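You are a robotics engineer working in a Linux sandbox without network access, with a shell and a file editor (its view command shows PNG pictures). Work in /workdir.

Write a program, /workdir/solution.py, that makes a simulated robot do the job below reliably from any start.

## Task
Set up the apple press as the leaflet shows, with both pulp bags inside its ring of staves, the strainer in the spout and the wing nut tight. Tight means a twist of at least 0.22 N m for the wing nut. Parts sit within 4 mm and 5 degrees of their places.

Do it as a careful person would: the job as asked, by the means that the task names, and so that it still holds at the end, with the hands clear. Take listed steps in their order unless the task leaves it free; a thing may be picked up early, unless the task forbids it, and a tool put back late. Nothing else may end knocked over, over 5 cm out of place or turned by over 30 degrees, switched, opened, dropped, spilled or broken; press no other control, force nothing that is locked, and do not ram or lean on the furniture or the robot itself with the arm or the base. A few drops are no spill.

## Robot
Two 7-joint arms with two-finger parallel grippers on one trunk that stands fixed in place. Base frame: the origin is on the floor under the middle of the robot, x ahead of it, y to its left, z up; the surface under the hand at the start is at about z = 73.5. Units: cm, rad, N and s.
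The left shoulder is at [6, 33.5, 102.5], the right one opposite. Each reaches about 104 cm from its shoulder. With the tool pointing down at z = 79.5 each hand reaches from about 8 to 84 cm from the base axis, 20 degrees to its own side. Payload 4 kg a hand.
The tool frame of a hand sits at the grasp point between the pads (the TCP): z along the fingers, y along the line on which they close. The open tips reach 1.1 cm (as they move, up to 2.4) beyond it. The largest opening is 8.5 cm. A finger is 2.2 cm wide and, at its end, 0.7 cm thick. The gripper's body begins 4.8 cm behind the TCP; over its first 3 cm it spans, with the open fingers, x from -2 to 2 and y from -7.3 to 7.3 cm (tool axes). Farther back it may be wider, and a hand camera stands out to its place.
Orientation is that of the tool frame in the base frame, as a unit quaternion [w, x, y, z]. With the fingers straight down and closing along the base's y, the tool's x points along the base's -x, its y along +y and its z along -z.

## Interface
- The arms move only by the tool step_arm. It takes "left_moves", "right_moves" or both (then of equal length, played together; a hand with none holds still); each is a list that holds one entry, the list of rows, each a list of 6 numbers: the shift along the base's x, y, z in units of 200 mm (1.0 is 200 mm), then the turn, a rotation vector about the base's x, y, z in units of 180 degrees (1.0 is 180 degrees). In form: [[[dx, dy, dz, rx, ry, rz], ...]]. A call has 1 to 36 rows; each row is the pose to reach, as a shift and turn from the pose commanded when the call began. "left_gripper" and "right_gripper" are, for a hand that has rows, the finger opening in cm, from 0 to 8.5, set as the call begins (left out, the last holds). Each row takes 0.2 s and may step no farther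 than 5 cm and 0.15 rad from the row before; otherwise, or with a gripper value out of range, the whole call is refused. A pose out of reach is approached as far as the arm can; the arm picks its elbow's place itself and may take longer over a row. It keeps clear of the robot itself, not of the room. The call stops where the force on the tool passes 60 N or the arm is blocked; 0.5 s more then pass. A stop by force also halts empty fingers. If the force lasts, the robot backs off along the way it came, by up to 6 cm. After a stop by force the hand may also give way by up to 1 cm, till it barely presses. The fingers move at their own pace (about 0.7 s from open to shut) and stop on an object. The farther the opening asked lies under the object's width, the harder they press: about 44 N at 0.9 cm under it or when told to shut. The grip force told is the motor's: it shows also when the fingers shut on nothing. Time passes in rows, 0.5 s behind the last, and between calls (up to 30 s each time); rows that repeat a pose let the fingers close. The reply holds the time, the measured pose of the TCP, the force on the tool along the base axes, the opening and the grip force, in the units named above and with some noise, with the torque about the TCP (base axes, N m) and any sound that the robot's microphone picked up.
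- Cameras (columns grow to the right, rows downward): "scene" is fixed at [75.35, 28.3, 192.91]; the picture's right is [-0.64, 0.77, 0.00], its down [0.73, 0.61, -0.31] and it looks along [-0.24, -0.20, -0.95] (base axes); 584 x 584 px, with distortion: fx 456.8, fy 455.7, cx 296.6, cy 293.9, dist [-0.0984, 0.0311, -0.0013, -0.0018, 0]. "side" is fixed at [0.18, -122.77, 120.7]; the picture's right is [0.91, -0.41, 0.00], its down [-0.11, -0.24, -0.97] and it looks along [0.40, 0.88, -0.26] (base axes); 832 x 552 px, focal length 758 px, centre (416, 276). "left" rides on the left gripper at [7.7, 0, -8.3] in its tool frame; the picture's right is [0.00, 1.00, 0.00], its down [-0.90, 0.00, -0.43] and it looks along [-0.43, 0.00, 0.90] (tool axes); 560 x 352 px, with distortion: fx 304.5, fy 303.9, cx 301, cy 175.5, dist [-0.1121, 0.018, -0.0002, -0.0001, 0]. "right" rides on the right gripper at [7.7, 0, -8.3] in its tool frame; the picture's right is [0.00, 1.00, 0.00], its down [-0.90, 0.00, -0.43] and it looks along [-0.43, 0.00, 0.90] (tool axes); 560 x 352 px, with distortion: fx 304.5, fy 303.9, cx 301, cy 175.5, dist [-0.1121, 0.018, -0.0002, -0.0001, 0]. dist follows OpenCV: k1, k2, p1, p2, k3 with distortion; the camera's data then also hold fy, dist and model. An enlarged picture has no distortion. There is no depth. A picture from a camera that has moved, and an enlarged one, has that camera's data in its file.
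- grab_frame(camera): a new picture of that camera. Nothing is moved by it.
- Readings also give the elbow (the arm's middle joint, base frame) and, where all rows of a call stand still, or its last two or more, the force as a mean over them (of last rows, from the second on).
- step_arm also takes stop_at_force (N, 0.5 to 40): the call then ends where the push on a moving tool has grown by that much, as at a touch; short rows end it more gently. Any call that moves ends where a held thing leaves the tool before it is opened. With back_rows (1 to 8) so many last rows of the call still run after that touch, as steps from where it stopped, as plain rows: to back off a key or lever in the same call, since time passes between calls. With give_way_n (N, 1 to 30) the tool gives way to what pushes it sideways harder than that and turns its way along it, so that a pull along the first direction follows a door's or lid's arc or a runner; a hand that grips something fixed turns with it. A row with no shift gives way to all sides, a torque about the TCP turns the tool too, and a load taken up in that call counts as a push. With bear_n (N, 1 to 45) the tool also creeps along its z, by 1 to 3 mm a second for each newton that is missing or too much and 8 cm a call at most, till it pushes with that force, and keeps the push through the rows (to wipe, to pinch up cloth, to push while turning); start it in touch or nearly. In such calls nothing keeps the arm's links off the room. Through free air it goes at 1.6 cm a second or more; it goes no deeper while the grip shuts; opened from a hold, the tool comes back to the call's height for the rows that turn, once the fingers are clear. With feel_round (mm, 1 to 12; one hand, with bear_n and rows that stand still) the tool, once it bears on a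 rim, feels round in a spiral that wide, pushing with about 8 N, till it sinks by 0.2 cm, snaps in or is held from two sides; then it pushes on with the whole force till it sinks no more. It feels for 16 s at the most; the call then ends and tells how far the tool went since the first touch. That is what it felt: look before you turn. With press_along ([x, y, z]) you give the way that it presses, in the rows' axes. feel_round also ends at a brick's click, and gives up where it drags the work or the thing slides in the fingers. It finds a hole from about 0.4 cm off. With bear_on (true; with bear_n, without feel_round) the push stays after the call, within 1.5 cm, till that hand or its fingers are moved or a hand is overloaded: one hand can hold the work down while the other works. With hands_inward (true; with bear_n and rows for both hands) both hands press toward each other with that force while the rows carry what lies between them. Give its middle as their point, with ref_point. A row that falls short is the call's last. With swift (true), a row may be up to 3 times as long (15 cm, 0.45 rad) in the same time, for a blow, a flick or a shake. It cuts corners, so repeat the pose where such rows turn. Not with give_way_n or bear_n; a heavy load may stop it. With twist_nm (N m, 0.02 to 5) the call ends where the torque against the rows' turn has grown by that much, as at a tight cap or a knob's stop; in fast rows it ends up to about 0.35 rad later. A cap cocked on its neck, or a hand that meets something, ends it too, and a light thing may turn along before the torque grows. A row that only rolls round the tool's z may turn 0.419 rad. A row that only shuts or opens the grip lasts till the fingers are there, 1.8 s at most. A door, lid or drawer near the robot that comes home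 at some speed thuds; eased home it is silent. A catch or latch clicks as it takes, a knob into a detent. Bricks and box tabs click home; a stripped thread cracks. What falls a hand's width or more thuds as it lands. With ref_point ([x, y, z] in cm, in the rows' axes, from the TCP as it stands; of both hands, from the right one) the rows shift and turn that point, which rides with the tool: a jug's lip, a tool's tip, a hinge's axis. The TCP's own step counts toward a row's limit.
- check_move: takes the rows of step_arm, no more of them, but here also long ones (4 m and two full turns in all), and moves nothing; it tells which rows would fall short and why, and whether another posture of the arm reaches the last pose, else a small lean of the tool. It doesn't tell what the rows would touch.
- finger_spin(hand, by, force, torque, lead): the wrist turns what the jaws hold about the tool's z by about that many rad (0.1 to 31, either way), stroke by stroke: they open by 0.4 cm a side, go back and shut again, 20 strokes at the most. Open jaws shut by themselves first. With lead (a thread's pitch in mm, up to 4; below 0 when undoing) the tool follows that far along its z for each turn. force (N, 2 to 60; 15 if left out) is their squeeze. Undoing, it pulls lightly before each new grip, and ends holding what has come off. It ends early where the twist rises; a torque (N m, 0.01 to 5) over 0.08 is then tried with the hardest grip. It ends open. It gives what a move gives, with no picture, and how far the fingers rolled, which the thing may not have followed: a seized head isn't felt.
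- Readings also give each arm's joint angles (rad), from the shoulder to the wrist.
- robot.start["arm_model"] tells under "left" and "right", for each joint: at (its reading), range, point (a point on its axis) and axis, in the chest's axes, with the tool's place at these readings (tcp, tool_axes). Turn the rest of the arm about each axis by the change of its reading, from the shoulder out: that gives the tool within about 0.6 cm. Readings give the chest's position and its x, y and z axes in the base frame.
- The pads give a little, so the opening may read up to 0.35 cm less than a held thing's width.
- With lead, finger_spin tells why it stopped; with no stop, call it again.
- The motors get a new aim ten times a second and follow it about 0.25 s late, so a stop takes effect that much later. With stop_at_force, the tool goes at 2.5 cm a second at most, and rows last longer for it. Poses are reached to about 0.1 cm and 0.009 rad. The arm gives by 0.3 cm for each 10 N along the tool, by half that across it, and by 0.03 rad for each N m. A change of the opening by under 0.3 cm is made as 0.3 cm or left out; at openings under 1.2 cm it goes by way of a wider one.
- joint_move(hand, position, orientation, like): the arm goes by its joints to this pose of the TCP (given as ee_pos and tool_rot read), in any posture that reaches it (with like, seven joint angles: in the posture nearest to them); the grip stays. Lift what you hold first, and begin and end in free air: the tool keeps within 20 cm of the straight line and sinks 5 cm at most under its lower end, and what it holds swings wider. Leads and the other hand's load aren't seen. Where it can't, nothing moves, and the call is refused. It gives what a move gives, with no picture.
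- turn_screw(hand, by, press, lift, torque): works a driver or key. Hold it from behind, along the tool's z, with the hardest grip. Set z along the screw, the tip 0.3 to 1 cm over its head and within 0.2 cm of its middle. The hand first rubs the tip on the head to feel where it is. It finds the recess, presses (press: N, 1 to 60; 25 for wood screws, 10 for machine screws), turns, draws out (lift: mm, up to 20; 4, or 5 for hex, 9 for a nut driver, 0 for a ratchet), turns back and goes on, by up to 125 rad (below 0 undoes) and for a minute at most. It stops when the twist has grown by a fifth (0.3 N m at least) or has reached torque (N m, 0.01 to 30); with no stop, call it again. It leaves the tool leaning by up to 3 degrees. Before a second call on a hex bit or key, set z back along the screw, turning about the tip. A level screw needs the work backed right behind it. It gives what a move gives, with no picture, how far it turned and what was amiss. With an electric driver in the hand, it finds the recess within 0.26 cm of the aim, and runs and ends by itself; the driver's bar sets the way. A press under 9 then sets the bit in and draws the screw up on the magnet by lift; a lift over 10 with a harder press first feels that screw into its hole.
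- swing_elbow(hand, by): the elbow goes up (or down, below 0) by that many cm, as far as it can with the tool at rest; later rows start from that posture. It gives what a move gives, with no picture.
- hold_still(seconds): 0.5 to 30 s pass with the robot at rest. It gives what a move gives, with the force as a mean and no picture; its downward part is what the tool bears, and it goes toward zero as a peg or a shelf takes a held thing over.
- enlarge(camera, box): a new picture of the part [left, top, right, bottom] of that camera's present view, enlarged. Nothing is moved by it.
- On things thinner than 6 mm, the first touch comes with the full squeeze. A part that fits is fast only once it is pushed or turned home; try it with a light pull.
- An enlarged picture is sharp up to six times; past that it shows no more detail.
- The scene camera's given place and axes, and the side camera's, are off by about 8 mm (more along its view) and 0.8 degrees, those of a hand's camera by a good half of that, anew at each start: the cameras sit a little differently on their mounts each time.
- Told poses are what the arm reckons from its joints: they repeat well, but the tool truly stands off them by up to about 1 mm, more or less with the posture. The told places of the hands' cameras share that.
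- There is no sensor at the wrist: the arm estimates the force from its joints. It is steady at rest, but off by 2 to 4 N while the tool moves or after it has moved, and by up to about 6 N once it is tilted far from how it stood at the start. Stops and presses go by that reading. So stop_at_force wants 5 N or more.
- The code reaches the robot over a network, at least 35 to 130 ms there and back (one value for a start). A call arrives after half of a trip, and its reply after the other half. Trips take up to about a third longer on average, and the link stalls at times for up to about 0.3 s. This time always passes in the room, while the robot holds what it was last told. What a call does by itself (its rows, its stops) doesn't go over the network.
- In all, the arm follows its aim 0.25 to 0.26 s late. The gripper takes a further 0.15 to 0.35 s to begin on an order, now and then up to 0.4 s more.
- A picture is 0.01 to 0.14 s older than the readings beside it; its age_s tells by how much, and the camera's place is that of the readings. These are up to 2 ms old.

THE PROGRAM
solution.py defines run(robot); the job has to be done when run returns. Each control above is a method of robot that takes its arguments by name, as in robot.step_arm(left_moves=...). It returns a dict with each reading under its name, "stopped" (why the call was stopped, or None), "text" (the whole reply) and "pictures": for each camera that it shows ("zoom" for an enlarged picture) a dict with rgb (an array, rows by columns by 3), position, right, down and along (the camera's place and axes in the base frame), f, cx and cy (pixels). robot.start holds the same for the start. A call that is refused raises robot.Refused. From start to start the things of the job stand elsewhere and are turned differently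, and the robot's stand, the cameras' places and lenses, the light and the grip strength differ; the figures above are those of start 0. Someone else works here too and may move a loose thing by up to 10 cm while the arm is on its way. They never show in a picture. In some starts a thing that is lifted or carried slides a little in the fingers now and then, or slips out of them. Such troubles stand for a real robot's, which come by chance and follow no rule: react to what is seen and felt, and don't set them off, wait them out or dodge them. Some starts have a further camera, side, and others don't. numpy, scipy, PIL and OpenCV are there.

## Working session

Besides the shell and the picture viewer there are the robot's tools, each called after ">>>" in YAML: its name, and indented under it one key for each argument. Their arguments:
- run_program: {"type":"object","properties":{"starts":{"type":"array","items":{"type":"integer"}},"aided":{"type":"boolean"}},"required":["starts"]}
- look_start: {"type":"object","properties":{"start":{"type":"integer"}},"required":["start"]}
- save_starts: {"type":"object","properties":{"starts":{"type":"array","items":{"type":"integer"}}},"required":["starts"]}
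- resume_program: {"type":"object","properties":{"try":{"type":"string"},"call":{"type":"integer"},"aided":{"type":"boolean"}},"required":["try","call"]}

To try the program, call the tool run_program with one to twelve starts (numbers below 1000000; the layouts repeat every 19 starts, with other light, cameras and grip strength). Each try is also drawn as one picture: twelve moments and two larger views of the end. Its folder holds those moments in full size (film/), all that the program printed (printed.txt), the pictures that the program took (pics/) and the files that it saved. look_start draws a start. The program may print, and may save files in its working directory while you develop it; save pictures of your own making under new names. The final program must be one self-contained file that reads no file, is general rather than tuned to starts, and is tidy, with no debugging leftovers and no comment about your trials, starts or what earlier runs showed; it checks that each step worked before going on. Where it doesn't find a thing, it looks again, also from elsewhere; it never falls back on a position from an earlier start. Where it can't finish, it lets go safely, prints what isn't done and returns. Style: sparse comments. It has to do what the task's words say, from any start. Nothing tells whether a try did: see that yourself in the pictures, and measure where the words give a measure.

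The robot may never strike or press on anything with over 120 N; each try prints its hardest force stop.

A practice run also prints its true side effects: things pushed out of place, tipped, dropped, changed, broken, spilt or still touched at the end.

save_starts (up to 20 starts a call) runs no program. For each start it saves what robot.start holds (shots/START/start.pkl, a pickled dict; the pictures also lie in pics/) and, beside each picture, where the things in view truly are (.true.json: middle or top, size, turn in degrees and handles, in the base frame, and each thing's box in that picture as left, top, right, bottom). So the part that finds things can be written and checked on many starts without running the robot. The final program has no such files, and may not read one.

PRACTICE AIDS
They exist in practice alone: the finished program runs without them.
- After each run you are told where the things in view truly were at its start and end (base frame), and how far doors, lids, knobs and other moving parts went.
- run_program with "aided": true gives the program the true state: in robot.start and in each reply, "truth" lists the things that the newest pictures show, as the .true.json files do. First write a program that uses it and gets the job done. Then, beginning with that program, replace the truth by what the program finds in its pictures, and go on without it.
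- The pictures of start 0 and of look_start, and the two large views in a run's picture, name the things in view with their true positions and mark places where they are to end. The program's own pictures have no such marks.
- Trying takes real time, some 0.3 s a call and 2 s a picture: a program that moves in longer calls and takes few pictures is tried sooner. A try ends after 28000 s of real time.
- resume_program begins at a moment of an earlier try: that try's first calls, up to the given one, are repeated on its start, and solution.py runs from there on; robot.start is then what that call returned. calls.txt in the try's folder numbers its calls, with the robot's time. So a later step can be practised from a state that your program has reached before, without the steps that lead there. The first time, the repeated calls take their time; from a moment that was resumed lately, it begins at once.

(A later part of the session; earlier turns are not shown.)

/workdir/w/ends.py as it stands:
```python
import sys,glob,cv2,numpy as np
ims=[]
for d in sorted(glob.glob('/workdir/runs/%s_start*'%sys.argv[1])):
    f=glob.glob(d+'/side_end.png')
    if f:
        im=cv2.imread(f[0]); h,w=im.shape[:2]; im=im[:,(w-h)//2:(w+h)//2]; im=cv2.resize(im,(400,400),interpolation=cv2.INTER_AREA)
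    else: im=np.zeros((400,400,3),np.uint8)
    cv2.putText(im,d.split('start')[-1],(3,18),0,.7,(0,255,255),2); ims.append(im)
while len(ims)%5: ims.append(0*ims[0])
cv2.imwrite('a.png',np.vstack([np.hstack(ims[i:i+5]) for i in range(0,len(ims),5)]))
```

>>> run_program:
  starts: [110,114,115,119,120,121,122,123,124,125]

```text
start 110: the program ran to its end; ended at 1316 s after 595 calls; force stops 0; side effects: none; picture: runs/037_start110/film.png
truly, at the start (base frame, cm): apple press pan middle [63.2, 16.7, 83.4], turned -96.0 degrees; beech stave middle [54.5, 38.5, 79.6], turned -1.0 degrees; beech stave middle [59.9, 38.4, 79.6], turned -1.0 degrees; beech stave middle [65.3, 38.4, 79.6], turned -1.0 degrees; beech stave middle [54.4, 33.3, 79.6], turned -1.0 degrees; beech stave middle [59.8, 33.2, 79.6], turned -1.0 degrees; beech stave middle [65.2, 33.2, 79.6], turned -1.0 degrees; beech stave middle [50.0, -6.4, 79.6], turned 31.0 degrees; beech stave middle [54.6, -3.7, 79.6], turned 31.0 degrees; beech stave middle [59.3, -0.9, 79.6], turned 31.0 degrees; beech stave middle [52.6, -10.9, 79.6], turned 31.0 degrees; beech stave middle [57.3, -8.1, 79.6], turned 31.0 degrees; beech stave middle [61.9, -5.4, 79.6], turned 31.0 degrees; apple pulp bag middle [46.4, 51.9, 76.5], turned -156.0 degrees; apple pulp bag middle [54.9, 62.2, 76.5], turned -180.0 degrees; spout strainer middle [43.5, 38.8, 75.8], turned -79.0 degrees
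truly, at the end (base frame, cm): apple press pan middle [63.2, 16.7, 83.4], turned -96.0 degrees; beech stave middle [58.5, 15.6, 84.0], turned 99.0 degrees; beech stave middle [62.2, 11.0, 84.0], turned -21.0 degrees; beech stave middle [68.1, 11.9, 84.0], turned 38.0 degrees; beech stave middle [58.8, 18.7, 84.0], turned 68.0 degrees; beech stave middle [63.5, 22.4, 84.0], turned 9.0 degrees; beech stave middle [69.0, 20.3, 84.0], turned 129.0 degrees; beech stave middle [60.7, 21.2, 84.0], turned 39.0 degrees; beech stave middle [66.6, 22.1, 84.0], turned 159.0 degrees; beech stave middle [70.3, 17.4, 84.0], turned 99.0 degrees; beech stave middle [59.7, 12.8, 84.0], turned 129.0 degrees; beech stave middle [65.3, 10.6, 84.0], turned 9.0 degrees; beech stave middle [70.0, 14.4, 84.0], turned 69.0 degrees; apple pulp bag middle [64.9, 19.4, 81.5], turned 82.0 degrees; apple pulp bag middle [64.1, 13.7, 81.5], turned -93.0 degrees; spout strainer middle [52.5, 17.8, 80.4], turned -96.0 degrees
[594] done

start 114: the program ran to its end; ended at 1360 s after 590 calls; force stops 0; side effects: none; picture: runs/037_start114/film.png
truly, at the start (base frame, cm): apple press pan middle [54.5, 2.1, 83.4], turned -90.0 degrees; beech stave middle [46.2, 31.7, 79.6], turned 6.0 degrees; beech stave middle [51.5, 32.3, 79.6], turned 6.0 degrees; beech stave middle [56.9, 32.9, 79.6], turned 6.0 degrees; beech stave middle [46.8, 26.5, 79.6], turned 6.0 degrees; beech stave middle [52.1, 27.1, 79.6], turned 6.0 degrees; beech stave middle [57.5, 27.7, 79.6], turned 6.0 degrees; beech stave middle [34.9, -14.0, 79.6], turned 1.0 degrees; beech stave middle [40.3, -13.9, 79.6], turned 1.0 degrees; beech stave middle [45.7, -13.8, 79.6], turned 1.0 degrees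; beech stave middle [35.0, -19.2, 79.6], turned 1.0 degrees; beech stave middle [40.4, -19.1, 79.6], turned 1.0 degrees; beech stave middle [45.8, -19.0, 79.6], turned 1.0 degrees; apple pulp bag middle [34.2, 8.1, 76.5], turned 154.0 degrees; apple pulp bag middle [33.6, 53.8, 76.5], turned 16.0 degrees; spout strainer middle [34.6, 27.8, 75.8], turned -95.0 degrees
truly, at the end (base frame, cm): apple press pan middle [54.5, 2.1, 83.4], turned -90.0 degrees; beech stave middle [51.5, 6.3, 84.0], turned 45.0 degrees; beech stave middle [60.0, 6.3, 84.0], turned -45.0 degrees; beech stave middle [61.5, 3.7, 84.0], turned -75.0 degrees; beech stave middle [54.2, -3.7, 84.0], turned 165.0 degrees; beech stave middle [60.0, -2.1, 84.0], turned 45.0 degrees; beech stave middle [61.5, 0.6, 84.0], turned -105.0 degrees; beech stave middle [54.2, 7.9, 84.0], turned -165.0 degrees; beech stave middle [51.5, -2.1, 84.0], turned 135.0 degrees; beech stave middle [57.3, -3.7, 84.0], turned -165.0 degrees; beech stave middle [50.0, 3.7, 84.0], turned -105.0 degrees; beech stave middle [49.9, 0.6, 84.0], turned 105.0 degrees; beech stave middle [57.3, 7.9, 84.0], turned 165.0 degrees; apple pulp bag middle [55.7, -0.8, 81.5], turned -89.0 degrees; apple pulp bag middle [55.8, 5.0, 81.5], turned 87.0 degrees; spout strainer middle [43.7, 2.2, 80.4], turned 90.0 degrees
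[589] done

start 115: the program ran to its end; ended at 1334 s after 591 calls; force stops 0; side effects: none; picture: runs/037_start115/film.png
truly, at the start (base frame, cm): apple press pan middle [55.6, 8.3, 83.4], turned -89.0 degrees; beech stave middle [49.2, 37.0, 79.6], turned -10.0 degrees; beech stave middle [54.5, 36.1, 79.6], turned -10.0 degrees; beech stave middle [59.8, 35.2, 79.6], turned -10.0 degrees; beech stave middle [48.3, 31.9, 79.6], turned -10.0 degrees; beech stave middle [53.6, 31.0, 79.6], turned -10.0 degrees; beech stave middle [59.0, 30.1, 79.6], turned -10.0 degrees; beech stave middle [46.8, -8.7, 79.6], turned -5.0 degrees; beech stave middle [52.2, -9.2, 79.6], turned -5.0 degrees; beech stave middle [57.5, -9.6, 79.6], turned -5.0 degrees; beech stave middle [46.3, -13.9, 79.6], turned -5.0 degrees; beech stave middle [51.7, -14.4, 79.6], turned -5.0 degrees; beech stave middle [57.1, -14.8, 79.6], turned -5.0 degrees; apple pulp bag middle [74.4, 44.7, 76.5], turned 99.0 degrees; apple pulp bag middle [77.5, 31.7, 76.5], turned 54.0 degrees; spout strainer middle [37.0, 34.1, 75.8], turned -78.0 degrees
truly, at the end (base frame, cm): apple press pan middle [55.6, 8.3, 83.4], turned -89.0 degrees; beech stave middle [55.3, 2.5, 84.0], turned -14.0 degrees; beech stave middle [58.4, 2.6, 84.0], turned 16.0 degrees; beech stave middle [62.6, 6.8, 84.0], turned 76.0 degrees; beech stave middle [58.3, 14.1, 84.0], turned -14.0 degrees; beech stave middle [61.0, 12.6, 84.0], turned -44.0 degrees; beech stave middle [62.6, 10.0, 84.0], turned -74.0 degrees; beech stave middle [52.5, 12.5, 84.0], turned 46.0 degrees; beech stave middle [55.2, 14.1, 84.0], turned -164.0 degrees; beech stave middle [61.1, 4.1, 84.0], turned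 45.0 degrees; beech stave middle [51.0, 9.7, 84.0], turned 76.0 degrees; beech stave middle [51.1, 6.6, 84.0], turned -74.0 degrees; beech stave middle [52.7, 4.0, 84.0], turned -44.0 degrees; apple pulp bag middle [56.9, 5.4, 81.5], turned -92.0 degrees; apple pulp bag middle [56.8, 11.2, 81.5], turned 88.0 degrees; spout strainer middle [44.8, 8.1, 80.4], turned 91.0 degrees
[589] done

start 119: the program ran to its end; ended at 1282 s after 589 calls; force stops 0; side effects: none; picture: runs/037_start119/film.png
truly, at the start (base frame, cm): apple press pan middle [45.6, 14.6, 83.4], turned -176.0 degrees; beech stave middle [38.3, 38.7, 79.6], turned 4.0 degrees; beech stave middle [43.7, 39.1, 79.6], turned 4.0 degrees; beech stave middle [49.1, 39.5, 79.6], turned 4.0 degrees; beech stave middle [38.7, 33.5, 79.6], turned 4.0 degrees; beech stave middle [44.1, 33.9, 79.6], turned 4.0 degrees; beech stave middle [49.4, 34.3, 79.6], turned 4.0 degrees; beech stave middle [46.3, -3.0, 79.6], turned -5.0 degrees; beech stave middle [51.7, -3.5, 79.6], turned -5.0 degrees; beech stave middle [57.1, -4.0, 79.6], turned -5.0 degrees; beech stave middle [45.9, -8.2, 79.6], turned -5.0 degrees; beech stave middle [51.2, -8.7, 79.6], turned -5.0 degrees; beech stave middle [56.6, -9.2, 79.6], turned -5.0 degrees; apple pulp bag middle [27.4, 46.0, 76.5], turned -92.0 degrees; apple pulp bag middle [35.6, 67.0, 76.5], turned 75.0 degrees; spout strainer middle [29.1, 30.9, 75.8], turned -99.0 degrees
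truly, at the end (base frame, cm): apple press pan middle [45.6, 14.6, 83.4], turned -176.0 degrees; beech stave middle [39.8, 14.5, 84.0], turned 80.0 degrees; beech stave middle [40.1, 11.4, 84.0], turned -71.0 degrees; beech stave middle [51.6, 12.3, 84.0], turned -100.0 degrees; beech stave middle [41.2, 17.3, 84.0], turned 50.0 degrees; beech stave middle [43.7, 19.0, 84.0], turned -160.0 degrees; beech stave middle [47.7, 7.7, 84.0], turned -161.0 degrees; beech stave middle [41.8, 8.8, 84.0], turned -41.0 degrees; beech stave middle [44.6, 7.5, 84.0], turned 169.0 degrees; beech stave middle [50.3, 9.5, 84.0], turned -130.0 degrees; beech stave middle [46.8, 19.3, 84.0], turned -10.0 degrees; beech stave middle [49.6, 17.9, 84.0], turned -40.0 degrees; beech stave middle [51.4, 15.4, 84.0], turned -70.0 degrees; apple pulp bag middle [42.9, 13.1, 81.5], turned -177.0 degrees; apple pulp bag middle [48.6, 13.5, 81.5], turned 5.0 degrees; spout strainer middle [44.8, 25.4, 80.4], turned 4.0 degrees
[588] done

start 120: the program ran to its end; ended at 1540 s after 658 calls; force stops 0; side effects: none; picture: runs/037_start120/film.png
truly, at the start (base frame, cm): apple press pan middle [52.3, 3.2, 83.4], turned -83.0 degrees; beech stave middle [55.6, 26.5, 79.6], turned -11.0 degrees; beech stave middle [60.9, 25.5, 79.6], turned -11.0 degrees; beech stave middle [66.2, 24.5, 79.6], turned -11.0 degrees; beech stave middle [54.7, 21.4, 79.6], turned -11.0 degrees; beech stave middle [60.0, 20.4, 79.6], turned -11.0 degrees; beech stave middle [65.3, 19.4, 79.6], turned -11.0 degrees; beech stave middle [50.0, -16.8, 79.6], turned 7.0 degrees; beech stave middle [55.3, -16.1, 79.6], turned 7.0 degrees; beech stave middle [60.7, -15.4, 79.6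], turned 7.0 degrees; beech stave middle [50.7, -22.0, 79.6], turned 7.0 degrees; beech stave middle [56.0, -21.3, 79.6], turned 7.0 degrees; beech stave middle [61.4, -20.6, 79.6], turned 7.0 degrees; apple pulp bag middle [28.4, 5.1, 76.5], turned 126.0 degrees; apple pulp bag middle [34.7, 40.2, 76.5], turned 25.0 degrees; spout strainer middle [36.5, 29.6, 75.8], turned -97.0 degrees
truly, at the end (base frame, cm): apple press pan middle [52.3, 3.1, 83.4], turned -83.0 degrees; beech stave middle [57.2, 8.0, 84.0], turned -38.0 degrees; beech stave middle [59.1, 5.5, 84.0], turned -68.0 degrees; beech stave middle [58.2, -0.4, 84.0], turned -128.0 degrees; beech stave middle [52.7, -2.6, 84.0], turned 172.0 degrees; beech stave middle [55.8, -2.3, 84.0], turned -158.0 degrees; beech stave middle [59.5, 2.5, 84.0], turned -98.0 degrees; beech stave middle [47.6, 4.1, 84.0], turned 82.0 degrees; beech stave middle [47.9, 1.1, 84.0], turned 112.0 degrees; beech stave middle [49.8, -1.4, 84.0], turned -38.0 degrees; beech stave middle [48.8, 7.0, 84.0], turned 52.0 degrees; beech stave middle [51.3, 8.9, 84.0], turned 22.0 degrees; beech stave middle [54.3, 9.2, 84.0], turned -8.0 degrees; apple pulp bag middle [53.9, 0.5, 81.5], turned -81.0 degrees; apple pulp bag middle [53.4, 6.2, 81.5], turned 93.0 degrees; spout strainer middle [41.6, 1.9, 80.4], turned 97.0 degrees
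[466] Trouble: the wing nut has been moved
[494] Trouble: the wing nut slipped out of the fingers
[656] done

start 121: the program ran to its end; ended at 1349 s after 621 calls; force stops 0; side effects: none; picture: runs/037_start121/film.png
truly, at the start (base frame, cm): apple press pan middle [67.5, 2.8, 83.4], turned -95.0 degrees; beech stave middle [67.7, 33.7, 79.6], turned -21.0 degrees; beech stave middle [72.7, 31.8, 79.6], turned -21.0 degrees; beech stave middle [77.7, 29.8, 79.6], turned -21.0 degrees; beech stave middle [65.8, 28.9, 79.6], turned -21.0 degrees; beech stave middle [70.8, 26.9, 79.6], turned -21.0 degrees; beech stave middle [75.8, 24.9, 79.6], turned -21.0 degrees; beech stave middle [64.2, -15.3, 79.6], turned -2.0 degrees; beech stave middle [69.6, -15.5, 79.6], turned -2.0 degrees; beech stave middle [75.0, -15.7, 79.6], turned -2.0 degrees; beech stave middle [64.0, -20.5, 79.6], turned -2.0 degrees; beech stave middle [69.4, -20.7, 79.6], turned -2.0 degrees; beech stave middle [74.8, -20.9, 79.6], turned -2.0 degrees; apple pulp bag middle [51.0, 37.1, 76.5], turned 95.0 degrees; apple pulp bag middle [56.8, 50.6, 76.5], turned -44.0 degrees; spout strainer middle [49.9, 21.2, 75.8], turned -96.0 degrees
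truly, at the end (base frame, cm): apple press pan middle [67.5, 2.8, 83.4], turned -95.0 degrees; beech stave middle [67.6, 8.6, 84.0], turned 10.0 degrees; beech stave middle [66.6, -2.9, 84.0], turned -21.0 degrees; beech stave middle [73.3, 6.6, 84.0], turned -50.0 degrees; beech stave middle [62.8, 1.7, 84.0], turned 99.0 degrees; beech stave middle [64.1, -1.1, 84.0], turned -50.0 degrees; beech stave middle [70.7, 8.4, 84.0], turned -21.0 degrees; beech stave middle [63.0, 4.8, 84.0], turned 69.0 degrees; beech stave middle [69.7, -3.2, 84.0], turned 10.0 degrees; beech stave middle [74.3, 0.7, 84.0], turned 70.0 degrees; beech stave middle [74.6, 3.8, 84.0], turned -80.0 degrees; beech stave middle [64.8, 7.3, 84.0], turned 40.0 degrees; beech stave middle [72.5, -1.9, 84.0], turned 39.0 degrees; apple pulp bag middle [69.0, 5.6, 81.5], turned 82.0 degrees; apple pulp bag middle [68.5, -0.1, 81.5], turned -93.0 degrees; spout strainer middle [56.7, 3.8, 80.4], turned 85.0 degrees
[614] done

start 122: the program ran to its end; ended at 1436 s after 620 calls; force stops 0; side effects: none; picture: runs/037_start122/film.png
truly, at the start (base frame, cm): apple press pan middle [54.7, 4.0, 83.4], turned -94.0 degrees; beech stave middle [44.0, 25.5, 79.6], turned -5.0 degrees; beech stave middle [49.4, 25.1, 79.6], turned -5.0 degrees; beech stave middle [54.8, 24.7, 79.6], turned -5.0 degrees; beech stave middle [43.6, 20.4, 79.6], turned -5.0 degrees; beech stave middle [49.0, 19.9, 79.6], turned -5.0 degrees; beech stave middle [54.4, 19.5, 79.6], turned -5.0 degrees; beech stave middle [41.2, -18.3, 79.6], turned 8.0 degrees; beech stave middle [46.5, -17.6, 79.6], turned 8.0 degrees; beech stave middle [51.9, -16.8, 79.6], turned 8.0 degrees;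 beech stave middle [41.9, -23.5, 79.6], turned 8.0 degrees; beech stave middle [47.3, -22.7, 79.6], turned 8.0 degrees; beech stave middle [52.6, -21.9, 79.6], turned 8.0 degrees; apple pulp bag middle [75.5, 32.0, 76.5], turned 71.0 degrees; apple pulp bag middle [40.1, 45.5, 76.5], turned -20.0 degrees; spout strainer middle [33.3, 21.7, 75.8], turned -96.0 degrees
truly, at the end (base frame, cm): apple press pan middle [54.7, 4.0, 83.4], turned -94.0 degrees; beech stave middle [54.0, -1.8, 84.0], turned -19.0 degrees; beech stave middle [57.1, -2.0, 84.0], turned 11.0 degrees; beech stave middle [61.8, 5.0, 84.0], turned -79.0 degrees; beech stave middle [57.9, 9.6, 84.0], turned -19.0 degrees; beech stave middle [60.5, 7.8, 84.0], turned -49.0 degrees; beech stave middle [61.6, 1.9, 84.0], turned -109.0 degrees; beech stave middle [52.0, 8.4, 84.0], turned -139.0 degrees; beech stave middle [54.8, 9.8, 84.0], turned -169.0 degrees; beech stave middle [59.9, -0.6, 84.0], turned 41.0 degrees; beech stave middle [50.3, 5.8, 84.0], turned -109.0 degrees; beech stave middle [50.1, 2.7, 84.0], turned 101.0 degrees; beech stave middle [51.4, 0.0, 84.0], turned -49.0 degrees; apple pulp bag middle [56.3, 6.7, 81.5], turned 84.0 degrees; apple pulp bag middle [55.8, 1.1, 81.5], turned -92.0 degrees; spout strainer middle [44.0, 4.7, 80.4], turned 86.0 degrees
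[391] Trouble: the hoop slipped out of the fingers
[619] done

start 123: the program ran to its end; ended at 1467 s after 658 calls; force stops 0; side effects: none; picture: runs/037_start123/film.png
truly, at the start (base frame, cm): apple press pan middle [60.9, -0.4, 83.4], turned -82.0 degrees; beech stave middle [61.8, 26.8, 79.6], turned -30.0 degrees; beech stave middle [66.5, 24.1, 79.6], turned -30.0 degrees; beech stave middle [71.2, 21.5, 79.6], turned -30.0 degrees; beech stave middle [59.2, 22.3, 79.6], turned -30.0 degrees; beech stave middle [63.9, 19.6, 79.6], turned -30.0 degrees; beech stave middle [68.6, 16.9, 79.6], turned -30.0 degrees; beech stave middle [50.6, -19.0, 79.6], turned -31.0 degrees; beech stave middle [55.2, -21.8, 79.6], turned -31.0 degrees; beech stave middle [59.8, -24.6, 79.6], turned -31.0 degrees; beech stave middle [47.9, -23.5, 79.6], turned -31.0 degrees; beech stave middle [52.5, -26.3, 79.6], turned -31.0 degrees; beech stave middle [57.1, -29.1, 79.6], turned -31.0 degrees; apple pulp bag middle [44.7, 31.5, 76.5], turned 57.0 degrees; apple pulp bag middle [52.9, 42.9, 76.5], turned -174.0 degrees; spout strainer middle [41.9, 16.4, 75.8], turned -98.0 degrees
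truly, at the end (base frame, cm): apple press pan middle [60.9, -0.4, 83.4], turned -82.0 degrees; beech stave middle [59.8, 5.3, 84.0], turned -157.0 degrees; beech stave middle [62.9, 5.7, 84.0], turned -7.0 degrees; beech stave middle [67.6, 2.0, 84.0], turned -67.0 degrees; beech stave middle [58.5, -5.1, 84.0], turned -37.0 degrees; beech stave middle [61.3, -6.2, 84.0], turned -7.0 degrees; beech stave middle [65.7, 4.5, 84.0], turned -37.0 degrees; beech stave middle [56.6, -2.6, 84.0], turned -67.0 degrees; beech stave middle [64.4, -5.8, 84.0], turned 23.0 degrees; beech stave middle [68.1, -1.0, 84.0], turned -97.0 degrees; beech stave middle [57.3, 3.3, 84.0], turned 53.0 degrees; beech stave middle [56.1, 0.5, 84.0], turned -97.0 degrees; beech stave middle [66.9, -3.9, 84.0], turned 53.0 degrees; apple pulp bag middle [61.9, 2.5, 81.5], turned 96.0 degrees; apple pulp bag middle [62.6, -3.1, 81.5], turned -79.0 degrees; spout strainer middle [50.2, -1.9, 80.4], turned 98.0 degrees
[394] Trouble: the hoop was missed
[655] done

start 124: the program ran to its end; ended at 1414 s after 637 calls; force stops 0; side effects: none; picture: runs/037_start124/film.png
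truly, at the start (base frame, cm): apple press pan middle [51.0, 9.9, 83.4], turned -96.0 degrees; beech stave middle [44.8, 36.7, 79.6], turned 2.0 degrees; beech stave middle [50.2, 36.9, 79.6], turned 2.0 degrees; beech stave middle [55.6, 37.0, 79.6], turned 2.0 degrees; beech stave middle [44.9, 31.5, 79.6], turned 2.0 degrees; beech stave middle [50.3, 31.7, 79.6], turned 2.0 degrees; beech stave middle [55.7, 31.8, 79.6], turned 2.0 degrees; beech stave middle [48.6, -9.4, 79.6], turned -1.0 degrees; beech stave middle [54.0, -9.5, 79.6], turned -1.0 degrees; beech stave middle [59.4, -9.5, 79.6], turned -1.0 degrees; beech stave middle [48.5, -14.6, 79.6], turned -1.0 degrees; beech stave middle [53.9, -14.7, 79.6], turned -1.0 degrees; beech stave middle [59.3, -14.7, 79.6], turned -1.0 degrees; apple pulp bag middle [34.4, 46.6, 76.5], turned -125.0 degrees; apple pulp bag middle [40.0, 58.5, 76.5], turned -162.0 degrees; spout strainer middle [35.7, 35.5, 75.8], turned -85.0 degrees
truly, at the end (base frame, cm): apple press pan middle [51.0, 9.9, 83.4], turned -96.0 degrees; beech stave middle [50.1, 4.2, 84.0], turned -21.0 degrees; beech stave middle [53.2, 3.8, 84.0], turned -171.0 degrees; beech stave middle [56.0, 5.1, 84.0], turned -141.0 degrees; beech stave middle [56.9, 13.5, 84.0], turned -51.0 degrees; beech stave middle [58.2, 10.7, 84.0], turned -80.0 degrees; beech stave middle [57.8, 7.6, 84.0], turned 69.0 degrees; beech stave middle [48.5, 14.4, 84.0], turned 39.0 degrees; beech stave middle [51.3, 15.7, 84.0], turned 9.0 degrees; beech stave middle [54.4, 15.4, 84.0], turned -21.0 degrees; beech stave middle [46.6, 11.9, 84.0], turned 69.0 degrees; beech stave middle [46.3, 8.8, 84.0], turned -81.0 degrees; beech stave middle [47.6,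 6.0, 84.0], turned -51.0 degrees; apple pulp bag middle [52.7, 12.6, 81.5], turned 81.0 degrees; apple pulp bag middle [51.9, 6.8, 81.5], turned -95.0 degrees; spout strainer middle [40.3, 11.0, 80.4], turned -96.0 degrees
[377] Trouble: the hoop has been moved
[636] done

start 125: the program ran to its end; ended at 1407 s after 639 calls; force stops 0; side effects: none; picture: runs/037_start125/film.png
truly, at the start (base frame, cm): apple press pan middle [63.1, 8.7, 83.4], turned 92.0 degrees; beech stave middle [70.6, 33.1, 79.6], turned -19.0 degrees; beech stave middle [75.7, 31.3, 79.6], turned -19.0 degrees; beech stave middle [80.8, 29.6, 79.6], turned -19.0 degrees; beech stave middle [68.9, 28.2, 79.6], turned -19.0 degrees; beech stave middle [74.0, 26.4, 79.6], turned -19.0 degrees; beech stave middle [79.1, 24.7, 79.6], turned -19.0 degrees; beech stave middle [62.1, -8.6, 79.6], turned -10.0 degrees; beech stave middle [67.4, -9.5, 79.6], turned -10.0 degrees; beech stave middle [72.7, -10.5, 79.6], turned -10.0 degrees; beech stave middle [61.2, -13.7, 79.6], turned -10.0 degrees; beech stave middle [66.5, -14.7, 79.6], turned -10.0 degrees; beech stave middle [71.8, -15.6, 79.6], turned -10.0 degrees; apple pulp bag middle [76.2, 49.9, 76.5], turned 163.0 degrees; apple pulp bag middle [55.1, 44.7, 76.5], turned -8.0 degrees; spout strainer middle [46.2, 28.6, 75.8], turned -93.0 degrees
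truly, at the end (base frame, cm): apple press pan middle [63.1, 8.7, 83.4], turned 92.0 degrees; beech stave middle [60.6, 2.8, 84.0], turned -13.0 degrees; beech stave middle [63.7, 2.9, 84.0], turned 17.0 degrees; beech stave middle [67.7, 7.3, 84.0], turned -103.0 degrees; beech stave middle [63.3, 14.5, 84.0], turned -13.0 degrees; beech stave middle [66.0, 13.0, 84.0], turned -43.0 degrees; beech stave middle [67.7, 10.4, 84.0], turned -73.0 degrees; beech stave middle [57.5, 12.7, 84.0], turned -133.0 degrees; beech stave middle [60.2, 14.4, 84.0], turned 17.0 degrees; beech stave middle [66.3, 4.5, 84.0], turned 47.0 degrees; beech stave middle [56.1, 10.0, 84.0], turned 77.0 degrees; beech stave middle [56.2, 6.9, 84.0], turned 107.0 degrees; beech stave middle [57.8, 4.3, 84.0], turned -43.0 degrees; apple pulp bag middle [61.8, 11.5, 81.5], turned 89.0 degrees; apple pulp bag middle [62.1, 5.7, 81.5], turned -87.0 degrees; spout strainer middle [73.9, 9.1, 80.4], turned 92.0 degrees
[421] Trouble: the plate was missed
[636] done
```

```bash
cd /workdir; cd w; python ends.py 037; ls -la a.png
```

```text
-rw-r--r-- 1 agent agent 2253243 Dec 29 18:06 a.png
```

View /workdir/w/a.png

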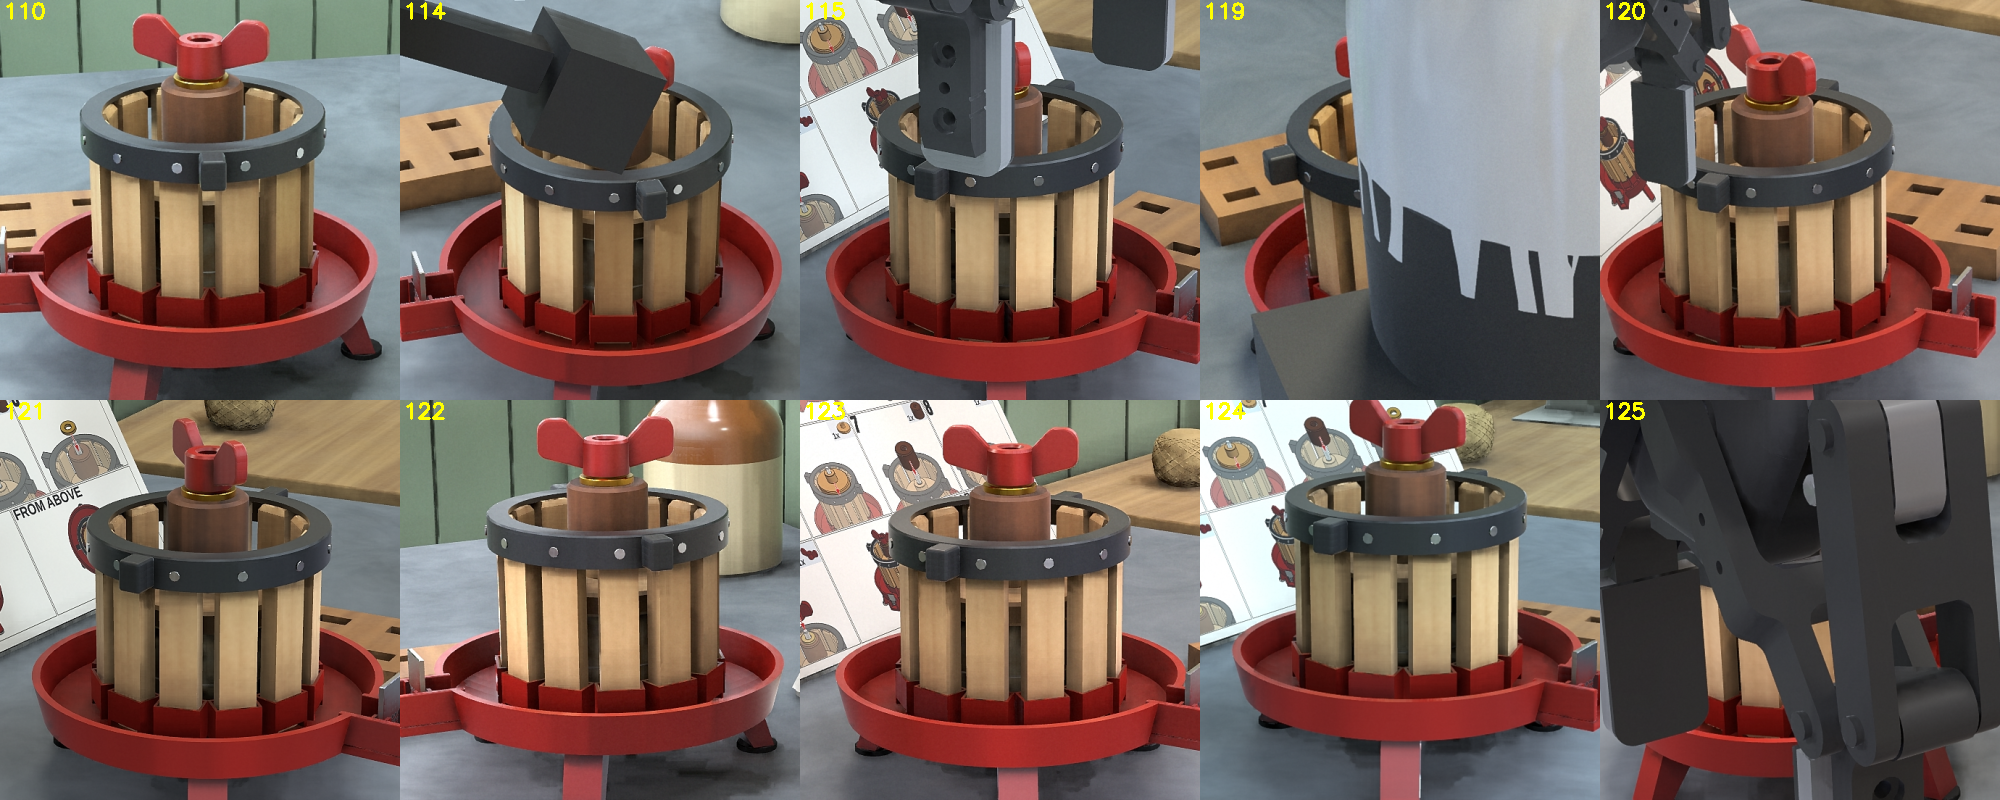

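```bash
cd /workdir; grep -n -E '^\[(38[6-9]|39[0-9]|40[0-9]|41[0-5])\]' runs/037_start123/log.txt | cut -c1-210 | head -70
```

```text
565:[386]   join l   t872 [ 30.    53.97 109.98] g 1.89 F [-0.3  1.6 -1. ] M [-0.17 -0.07  0.03] q [-1.9  0.4 -1.7  1.6  0.4  1.5  0.3]  
566:[387]   step r 2 {'right_gripper': 3.0} t873 [ 30.03 -54.02 110.03] g 2.94 F [-0.1 -1.4  0.4] M [ 0.31  0.11 -0.13] q [-1.9  0.4 -1.7  1.6  0.4  1.5  0.3]  
567:[388]   join r   t878 [ 58.33 -36.89  83.76] g 2.94 F [ 0.7 -1.4  0.6] M [ 0.16  0.12 -0.05] q [-0.3  0.8 -0.4  1.5  0.4  1.   1.5]  
568:[389]   step r 3  t879 [ 58.3  -36.89  81.31] g 2.94 F [ 0.5 -1.9  0.7] M [ 0.23  0.11 -0.14] q [-0.3  0.8 -0.4  1.5  0.4  0.9  1.4]  
569:[390] fit hoop pics [88] (59.15 -45.17 73.50 y94.8 t0.0) moved [0.02 0.07 0.  ] [ 0.    0.   -0.72] sup 0.82
570:[391]   step r 4 {'stop_at_force': 9} t882 [ 58.46 -36.89  76.29] g 2.94 F [1.5 0.1 0.6] M [ 0.08  0.21 -0.09] q [-0.3  0.9 -0.4  1.5  0.4  0.8  1.4]  
571:[392]   step r 2 {'right_gripper': 0.0} t884 [ 58.46 -36.89  76.3 ] g 0.0 F [1.4 0.1 0.6] M [ 0.08  0.2  -0.08] q [-0.3  0.9 -0.4  1.5  0.4  0.8  1.4]  
572:[393]   step r 2 {'right_gripper': 3.0} t885 [ 58.46 -36.89  76.3 ] g 3.01 F [1.4 0.1 0.7] M [ 0.07  0.2  -0.08] q [-0.3  0.9 -0.4  1.5  0.4  0.8  1.4]  
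573:[394]   step r 4  t887 [ 58.49 -36.83  81.32] g 3.01 F [-1.  -0.8  1.5] M [ 0.18 -0.12 -0.11] q [-0.3  0.8 -0.4  1.5  0.4  0.9  1.4]  
574:[394] PRINT Trouble: the hoop was missed
575:[394] MARK l394
576:[394] LOCATE hoop (59.15 -45.17 73.50 y94.8 t0.0)
577:[395]   step r 2 {'right_gripper': 8.5} t889 [ 58.47 -36.83  81.29] g 8.53 F [-0.9 -0.7  1.5] M [ 0.17 -0.12 -0.1 ] q [-0.3  0.8 -0.4  1.5  0.4  0.9  1.4]  
578:[396]   join r   t891 [ 56.53 -47.33 103.74] g 8.53 F [ 0.5 -1.7  1.6] M [ 0.14  0.12 -0.21] q [-0.9  0.5 -0.6  1.5 -0.2  1.1  1.2]  
579:[398]   join r   t893 [ 57.56 -58.53 100.45] g 8.53 F [ 0.5 -1.5  2.3] M [-0.04  0.02 -0.26] q [-1.   0.8 -0.4  1.1 -0.4  1.4  1. ]  
580:[400]   join r   t896 [ 46.5  -45.86 100.81] g 8.53 F [ 0.4 -1.3  0.9] M [ 0.1  -0.08 -0.25] q [-1.7  0.5 -1.3  1.9 -0.   0.7  2. ]  
581:[402]   join r   t901 [ 64.34 -37.37 102.28] g 8.53 F [ 0.7 -0.2  2.1] M [-0.01 -0.02 -0.06] q [-0.2  0.8 -0.4  0.9  0.3  1.6  1. ]  
582:[403] search hoop [89, 90] [('0.64', '(67.86 -44.94 73.50 y-1.0 t0.0)'), ('0.31', '(44.36 -57.56 73.50 y1.5 t0.0)'), ('0.29', '(66.05 -31.69 73.50 y1.7 t0.0)')]
583:[403] free hoop [89, 90, 91, 92] 0.89 [ 67.19 -43.73  74.5 ] tilt 0
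584:[403] free hoop [89, 90, 91, 92] 0.12 [ 43.37 -56.63  74.5 ] tilt 0
585:[403] free hoop [89, 90, 91, 92] 0.88 [ 67.19 -43.74  74.5 ] tilt 0
586:[403] free hoop [89, 90, 91, 92] 0.89 [ 67.19 -43.73  74.5 ] tilt 0
587:[403] free hoop [89, 90, 91, 92] 0.89 [ 67.19 -43.73  74.5 ] tilt 0
588:[403] free hoop [89, 90, 91, 92] 0.88 [ 67.19 -43.73  74.5 ] tilt 0
589:[403] free hoop [89, 90, 91, 92] 0.88 [ 67.19 -43.74  74.5 ] tilt 0
590:[403] free hoop [89, 90, 91, 92] 0.88 [ 67.19 -43.73  74.5 ] tilt 0
591:[403] free hoop [89, 90, 91, 92] 0.89 [ 67.19 -43.73  74.5 ] tilt 0
592:[403] free hoop [89, 90, 91, 92] 0.85 [ 67.19 -43.73  74.5 ] tilt 0
593:[404]   join r   t920 [ 64.55 -45.97  95.7 ] g 8.53 F [ 1.9 -2.  -0.5] M [ 0.18 -0.07  0.  ] q [-0.7  0.7 -0.5  1.4 -0.1  0.9  1.1]  
594:[406]   join r   t922 [ 65.71 -54.32  93.15] g 8.53 F [ 1.5 -0.2  1.5] M [-0.13  0.06 -0.25] q [-0.8  0.9 -0.4  1.  -0.4  1.3  1. ]  
595:[408]   join r   t927 [ 58.17 -45.45  93.93] g 8.53 F [ 0.1 -2.1  1. ] M [ 0.19 -0.14 -0.24] q [-0.9  0.6 -0.6  1.6 -0.2  0.8  2.4]  
596:[410]   join r   t932 [ 70.43 -37.98  94.93] g 8.53 F [-1.2 -0.6  0. ] M [ 0.   -0.26 -0.1 ] q [-0.2  0.9 -0.4  0.7  0.3  1.5  1. ]  
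597:[411] free hoop [93, 94, 95, 96] 0.96 [ 67.17 -43.84  74.5 ] tilt 0
598:[411] free hoop [93, 94, 95, 96] 0.78 [ 67.15 -43.84  74.5 ] tilt 180
599:[411] free hoop [93, 94, 95, 96] 0.96 [ 67.17 -43.84  74.5 ] tilt 0
600:[411] free hoop [93, 94, 95, 96] 0.96 [ 67.17 -43.84  74.5 ] tilt 0
601:[411] free hoop [93, 94, 95, 96] 0.50 [ 67.57 -43.76  74.5 ] tilt 0
602:[411] LOCATED hoop (67.17 -43.84 73.50 y95.5 t0.0) [ 67.17 -43.84  74.5 ] table
603:[411] MARK c411
604:[411] PLAN hoop right cost 0.8 w 1.4 g 20 table (66.34 -35.27 76.32 y95.5 t0.0) pull [0. 0.] -> pan (63.27 -8.73 90.72 y-82.0 t0.0) slack 0
605:[412]   step r 2 {'right_gripper': 3.0} t941 [ 70.43 -37.97  94.95] g 2.94 F [-0.9 -0.8  0.2] M [ 0.05 -0.19 -0.08] q [-0.2  0.9 -0.4  0.7  0.3  1.5  1. ]  
606:[413]   join r   t943 [ 66.29 -35.23  83.78] g 3.01 F [-1.1 -2.   0.6] M [ 0.38 -0.18 -0.06] q [-0.2  0.9 -0.4  1.2  0.3  1.1  1.5]  
607:[414]   step r 3  t944 [ 66.37 -35.28  81.32] g 2.94 F [ 0.7 -0.9 -0.4] M [ 0.19  0.11 -0.11] q [-0.2  0.9 -0.4  1.2  0.3  1.1  1.5]  
608:[415] fit hoop pics [97] (67.26 -43.75 73.50 y95.6 t0.0) moved [0.09 0.08 0.  ] [0.   0.   0.14] sup 0.74
609:[415] fit hoop pics [97] (67.26 -43.75 73.50 y95.7 t0.1) moved [-0.  0.  0.] [-0.7   0.79  0.01] sup 0.74
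```

```bash
cd /workdir; grep -n -E '^\[(41[2-9]|42[0-9]|43[0-5])\]' runs/037_start125/log.txt | cut -c1-210 | head -50
```

```text
586:[412]   step r 3  t928 [62.2   0.33 97.61] g 2.44 F [ 1.1 -0.4 -1.6] M [0.06 0.21 0.03] q [ 0.5  1.  -0.3  0.6  0.2  1.6 -2.2]  
587:[413]   join r   t933 [ 55.13 -40.55 107.48] g 2.44 F [ 2.3  1.6 -1.7] M [-0.18  0.5   0.15] q [-0.8  0.6 -0.9  1.1  0.3  1.6 -0.9]  
588:[414]   join r   t937 [ 29.99 -54.03 109.97] g 2.44 F [ 0.9 -1.  -1.5] M [0.2  0.23 0.  ] q [-1.9  0.4 -1.7  1.6  0.4  1.5  0.2]  
589:[415]   step l 2 {'left_gripper': 4.6} t938 [ 30.02  53.99 109.99] g 4.55 F [-0.5  0.6 -1.4] M [-0.15 -0.1   0.05] q [-1.9  0.4 -1.7  1.6  0.4  1.5  0.2]  
590:[416]   join l   t945 [50.02 62.42 82.84] g 4.55 F [ 0.4 -1.6 -0.2] M [-0.01  0.    0.06] q [-0.8  0.8 -0.4  1.5  0.4  0.9  2.4]  
591:[417] fit plate pics [92] (50.06 62.43 73.50 y60.0 t0.0) moved [0.01 0.06 0.  ] [0. 0. 0.] sup 0.98
592:[418]   step l 4 {'stop_at_force': 9} t948 [50.01 62.47 77.79] g 4.55 F [ 0.8 -2.4  1. ] M [0.27 0.12 0.1 ] q [-0.8  0.9 -0.4  1.5  0.4  0.8  2.3]  
593:[419]   step l 2 {'left_gripper': 1.7} t950 [50.02 62.46 77.79] g 1.68 F [ 1.  -2.9  1. ] M [0.39 0.24 0.13] q [-0.8  0.9 -0.4  1.5  0.4  0.8  2.3]  
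594:[420]   step l 2 {'left_gripper': 4.6} t951 [50.02 62.46 77.79] g 4.55 F [ 1.2 -3.   1. ] M [0.39 0.25 0.13] q [-0.8  0.9 -0.4  1.5  0.4  0.8  2.3]  
595:[421]   step l 4  t952 [50.07 62.48 82.84] g 4.55 F [ 0.5 -0.5 -2.5] M [-0.03  0.25  0.01] q [-0.8  0.8 -0.4  1.5  0.4  0.9  2.4]  
596:[421] PRINT Trouble: the plate was missed
597:[421] MARK l421
598:[421] LOCATE plate (50.06 62.43 73.50 y60.0 t0.0)
599:[422]   step l 2 {'left_gripper': 8.5} t954 [50.07 62.4  82.82] g 8.51 F [ 0.4 -1.4 -2.2] M [0.07 0.28 0.01] q [-0.8  0.8 -0.4  1.5  0.4  0.9  2.4]  
600:[423]   join l   t957 [ 48.34  65.42 103.69] g 8.51 F [ 0.6 -2.8  0. ] M [0.38 0.27 0.21] q [-1.1  0.7 -0.4  1.  -0.2  1.6  1.8]  
601:[425]   join l   t960 [ 57.68  56.97 102.27] g 8.51 F [-0.4  1.  -0.9] M [-0.42 -0.08  0.05] q [-0.6  0.7 -0.4  0.9  0.2  1.6  1. ]  
602:[427]   join l   t964 [ 40.14  58.9  101.79] g 8.51 F [ 0.2 -0.9 -2.4] M [0.05 0.04 0.13] q [-1.7  0.5 -1.2  1.7  0.2  1.1  2.3]  
603:[429]   join l   t968 [44.15 75.41 99.8 ] g 8.51 F [-2.2 -1.9 -1.7] M [ 0.05 -0.22  0.42] q [-1.3  0.9 -0.4  0.9 -0.5  1.6  1.4]  
604:[430] search plate [93, 94] [('1.00', '(46.20 55.49 73.50 y0.0 t0.0)')]
605:[430] free plate [93, 94, 95, 96] 1.02 [46.16 55.47 75.2 ] tilt 0
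606:[430] free plate [93, 94, 95, 96] 1.01 [46.17 55.46 75.2 ] tilt 0
607:[430] free plate [93, 94, 95, 96] 1.02 [46.16 55.46 75.2 ] tilt 0
608:[430] free plate [93, 94, 95, 96] 1.01 [46.17 55.46 75.2 ] tilt 0
609:[430] free plate [93, 94, 95, 96] 0.15 [33.72 67.36 78.4 ] tilt 90
610:[430] free plate [93, 94, 95, 96] 0.15 [35.21 67.64 78.4 ] tilt 90
611:[430] free plate [93, 94, 95, 96] 0.14 [66.15 82.71 78.4 ] tilt 90
612:[430] free plate [93, 94, 95, 96] 1.02 [46.16 55.46 75.2 ] tilt 0
613:[430] free plate [93, 94, 95, 96] 1.02 [46.16 55.47 75.2 ] tilt 0
614:[431]   join l   t986 [43.57 57.56 96.43] g 8.51 F [ 1.4  0.6 -0.9] M [-0.13  0.34  0.01] q [-1.3  0.5 -0.6  1.7 -0.2  1.   1.6]  
615:[433]   join l   t989 [51.94 51.77 95.51] g 8.51 F [-0.4  0.4 -1.6] M [-0.21  0.05  0.05] q [-0.6  0.7 -0.4  1.3  0.2  1.4  1.2]  
616:[435]   join l   t993 [38.06 54.08 95.  ] g 8.51 F [1.3 0.3 0. ] M [0.08 0.27 0.  ] q [-1.7  0.6 -1.2  2.   0.2  0.8  2.3]  
```

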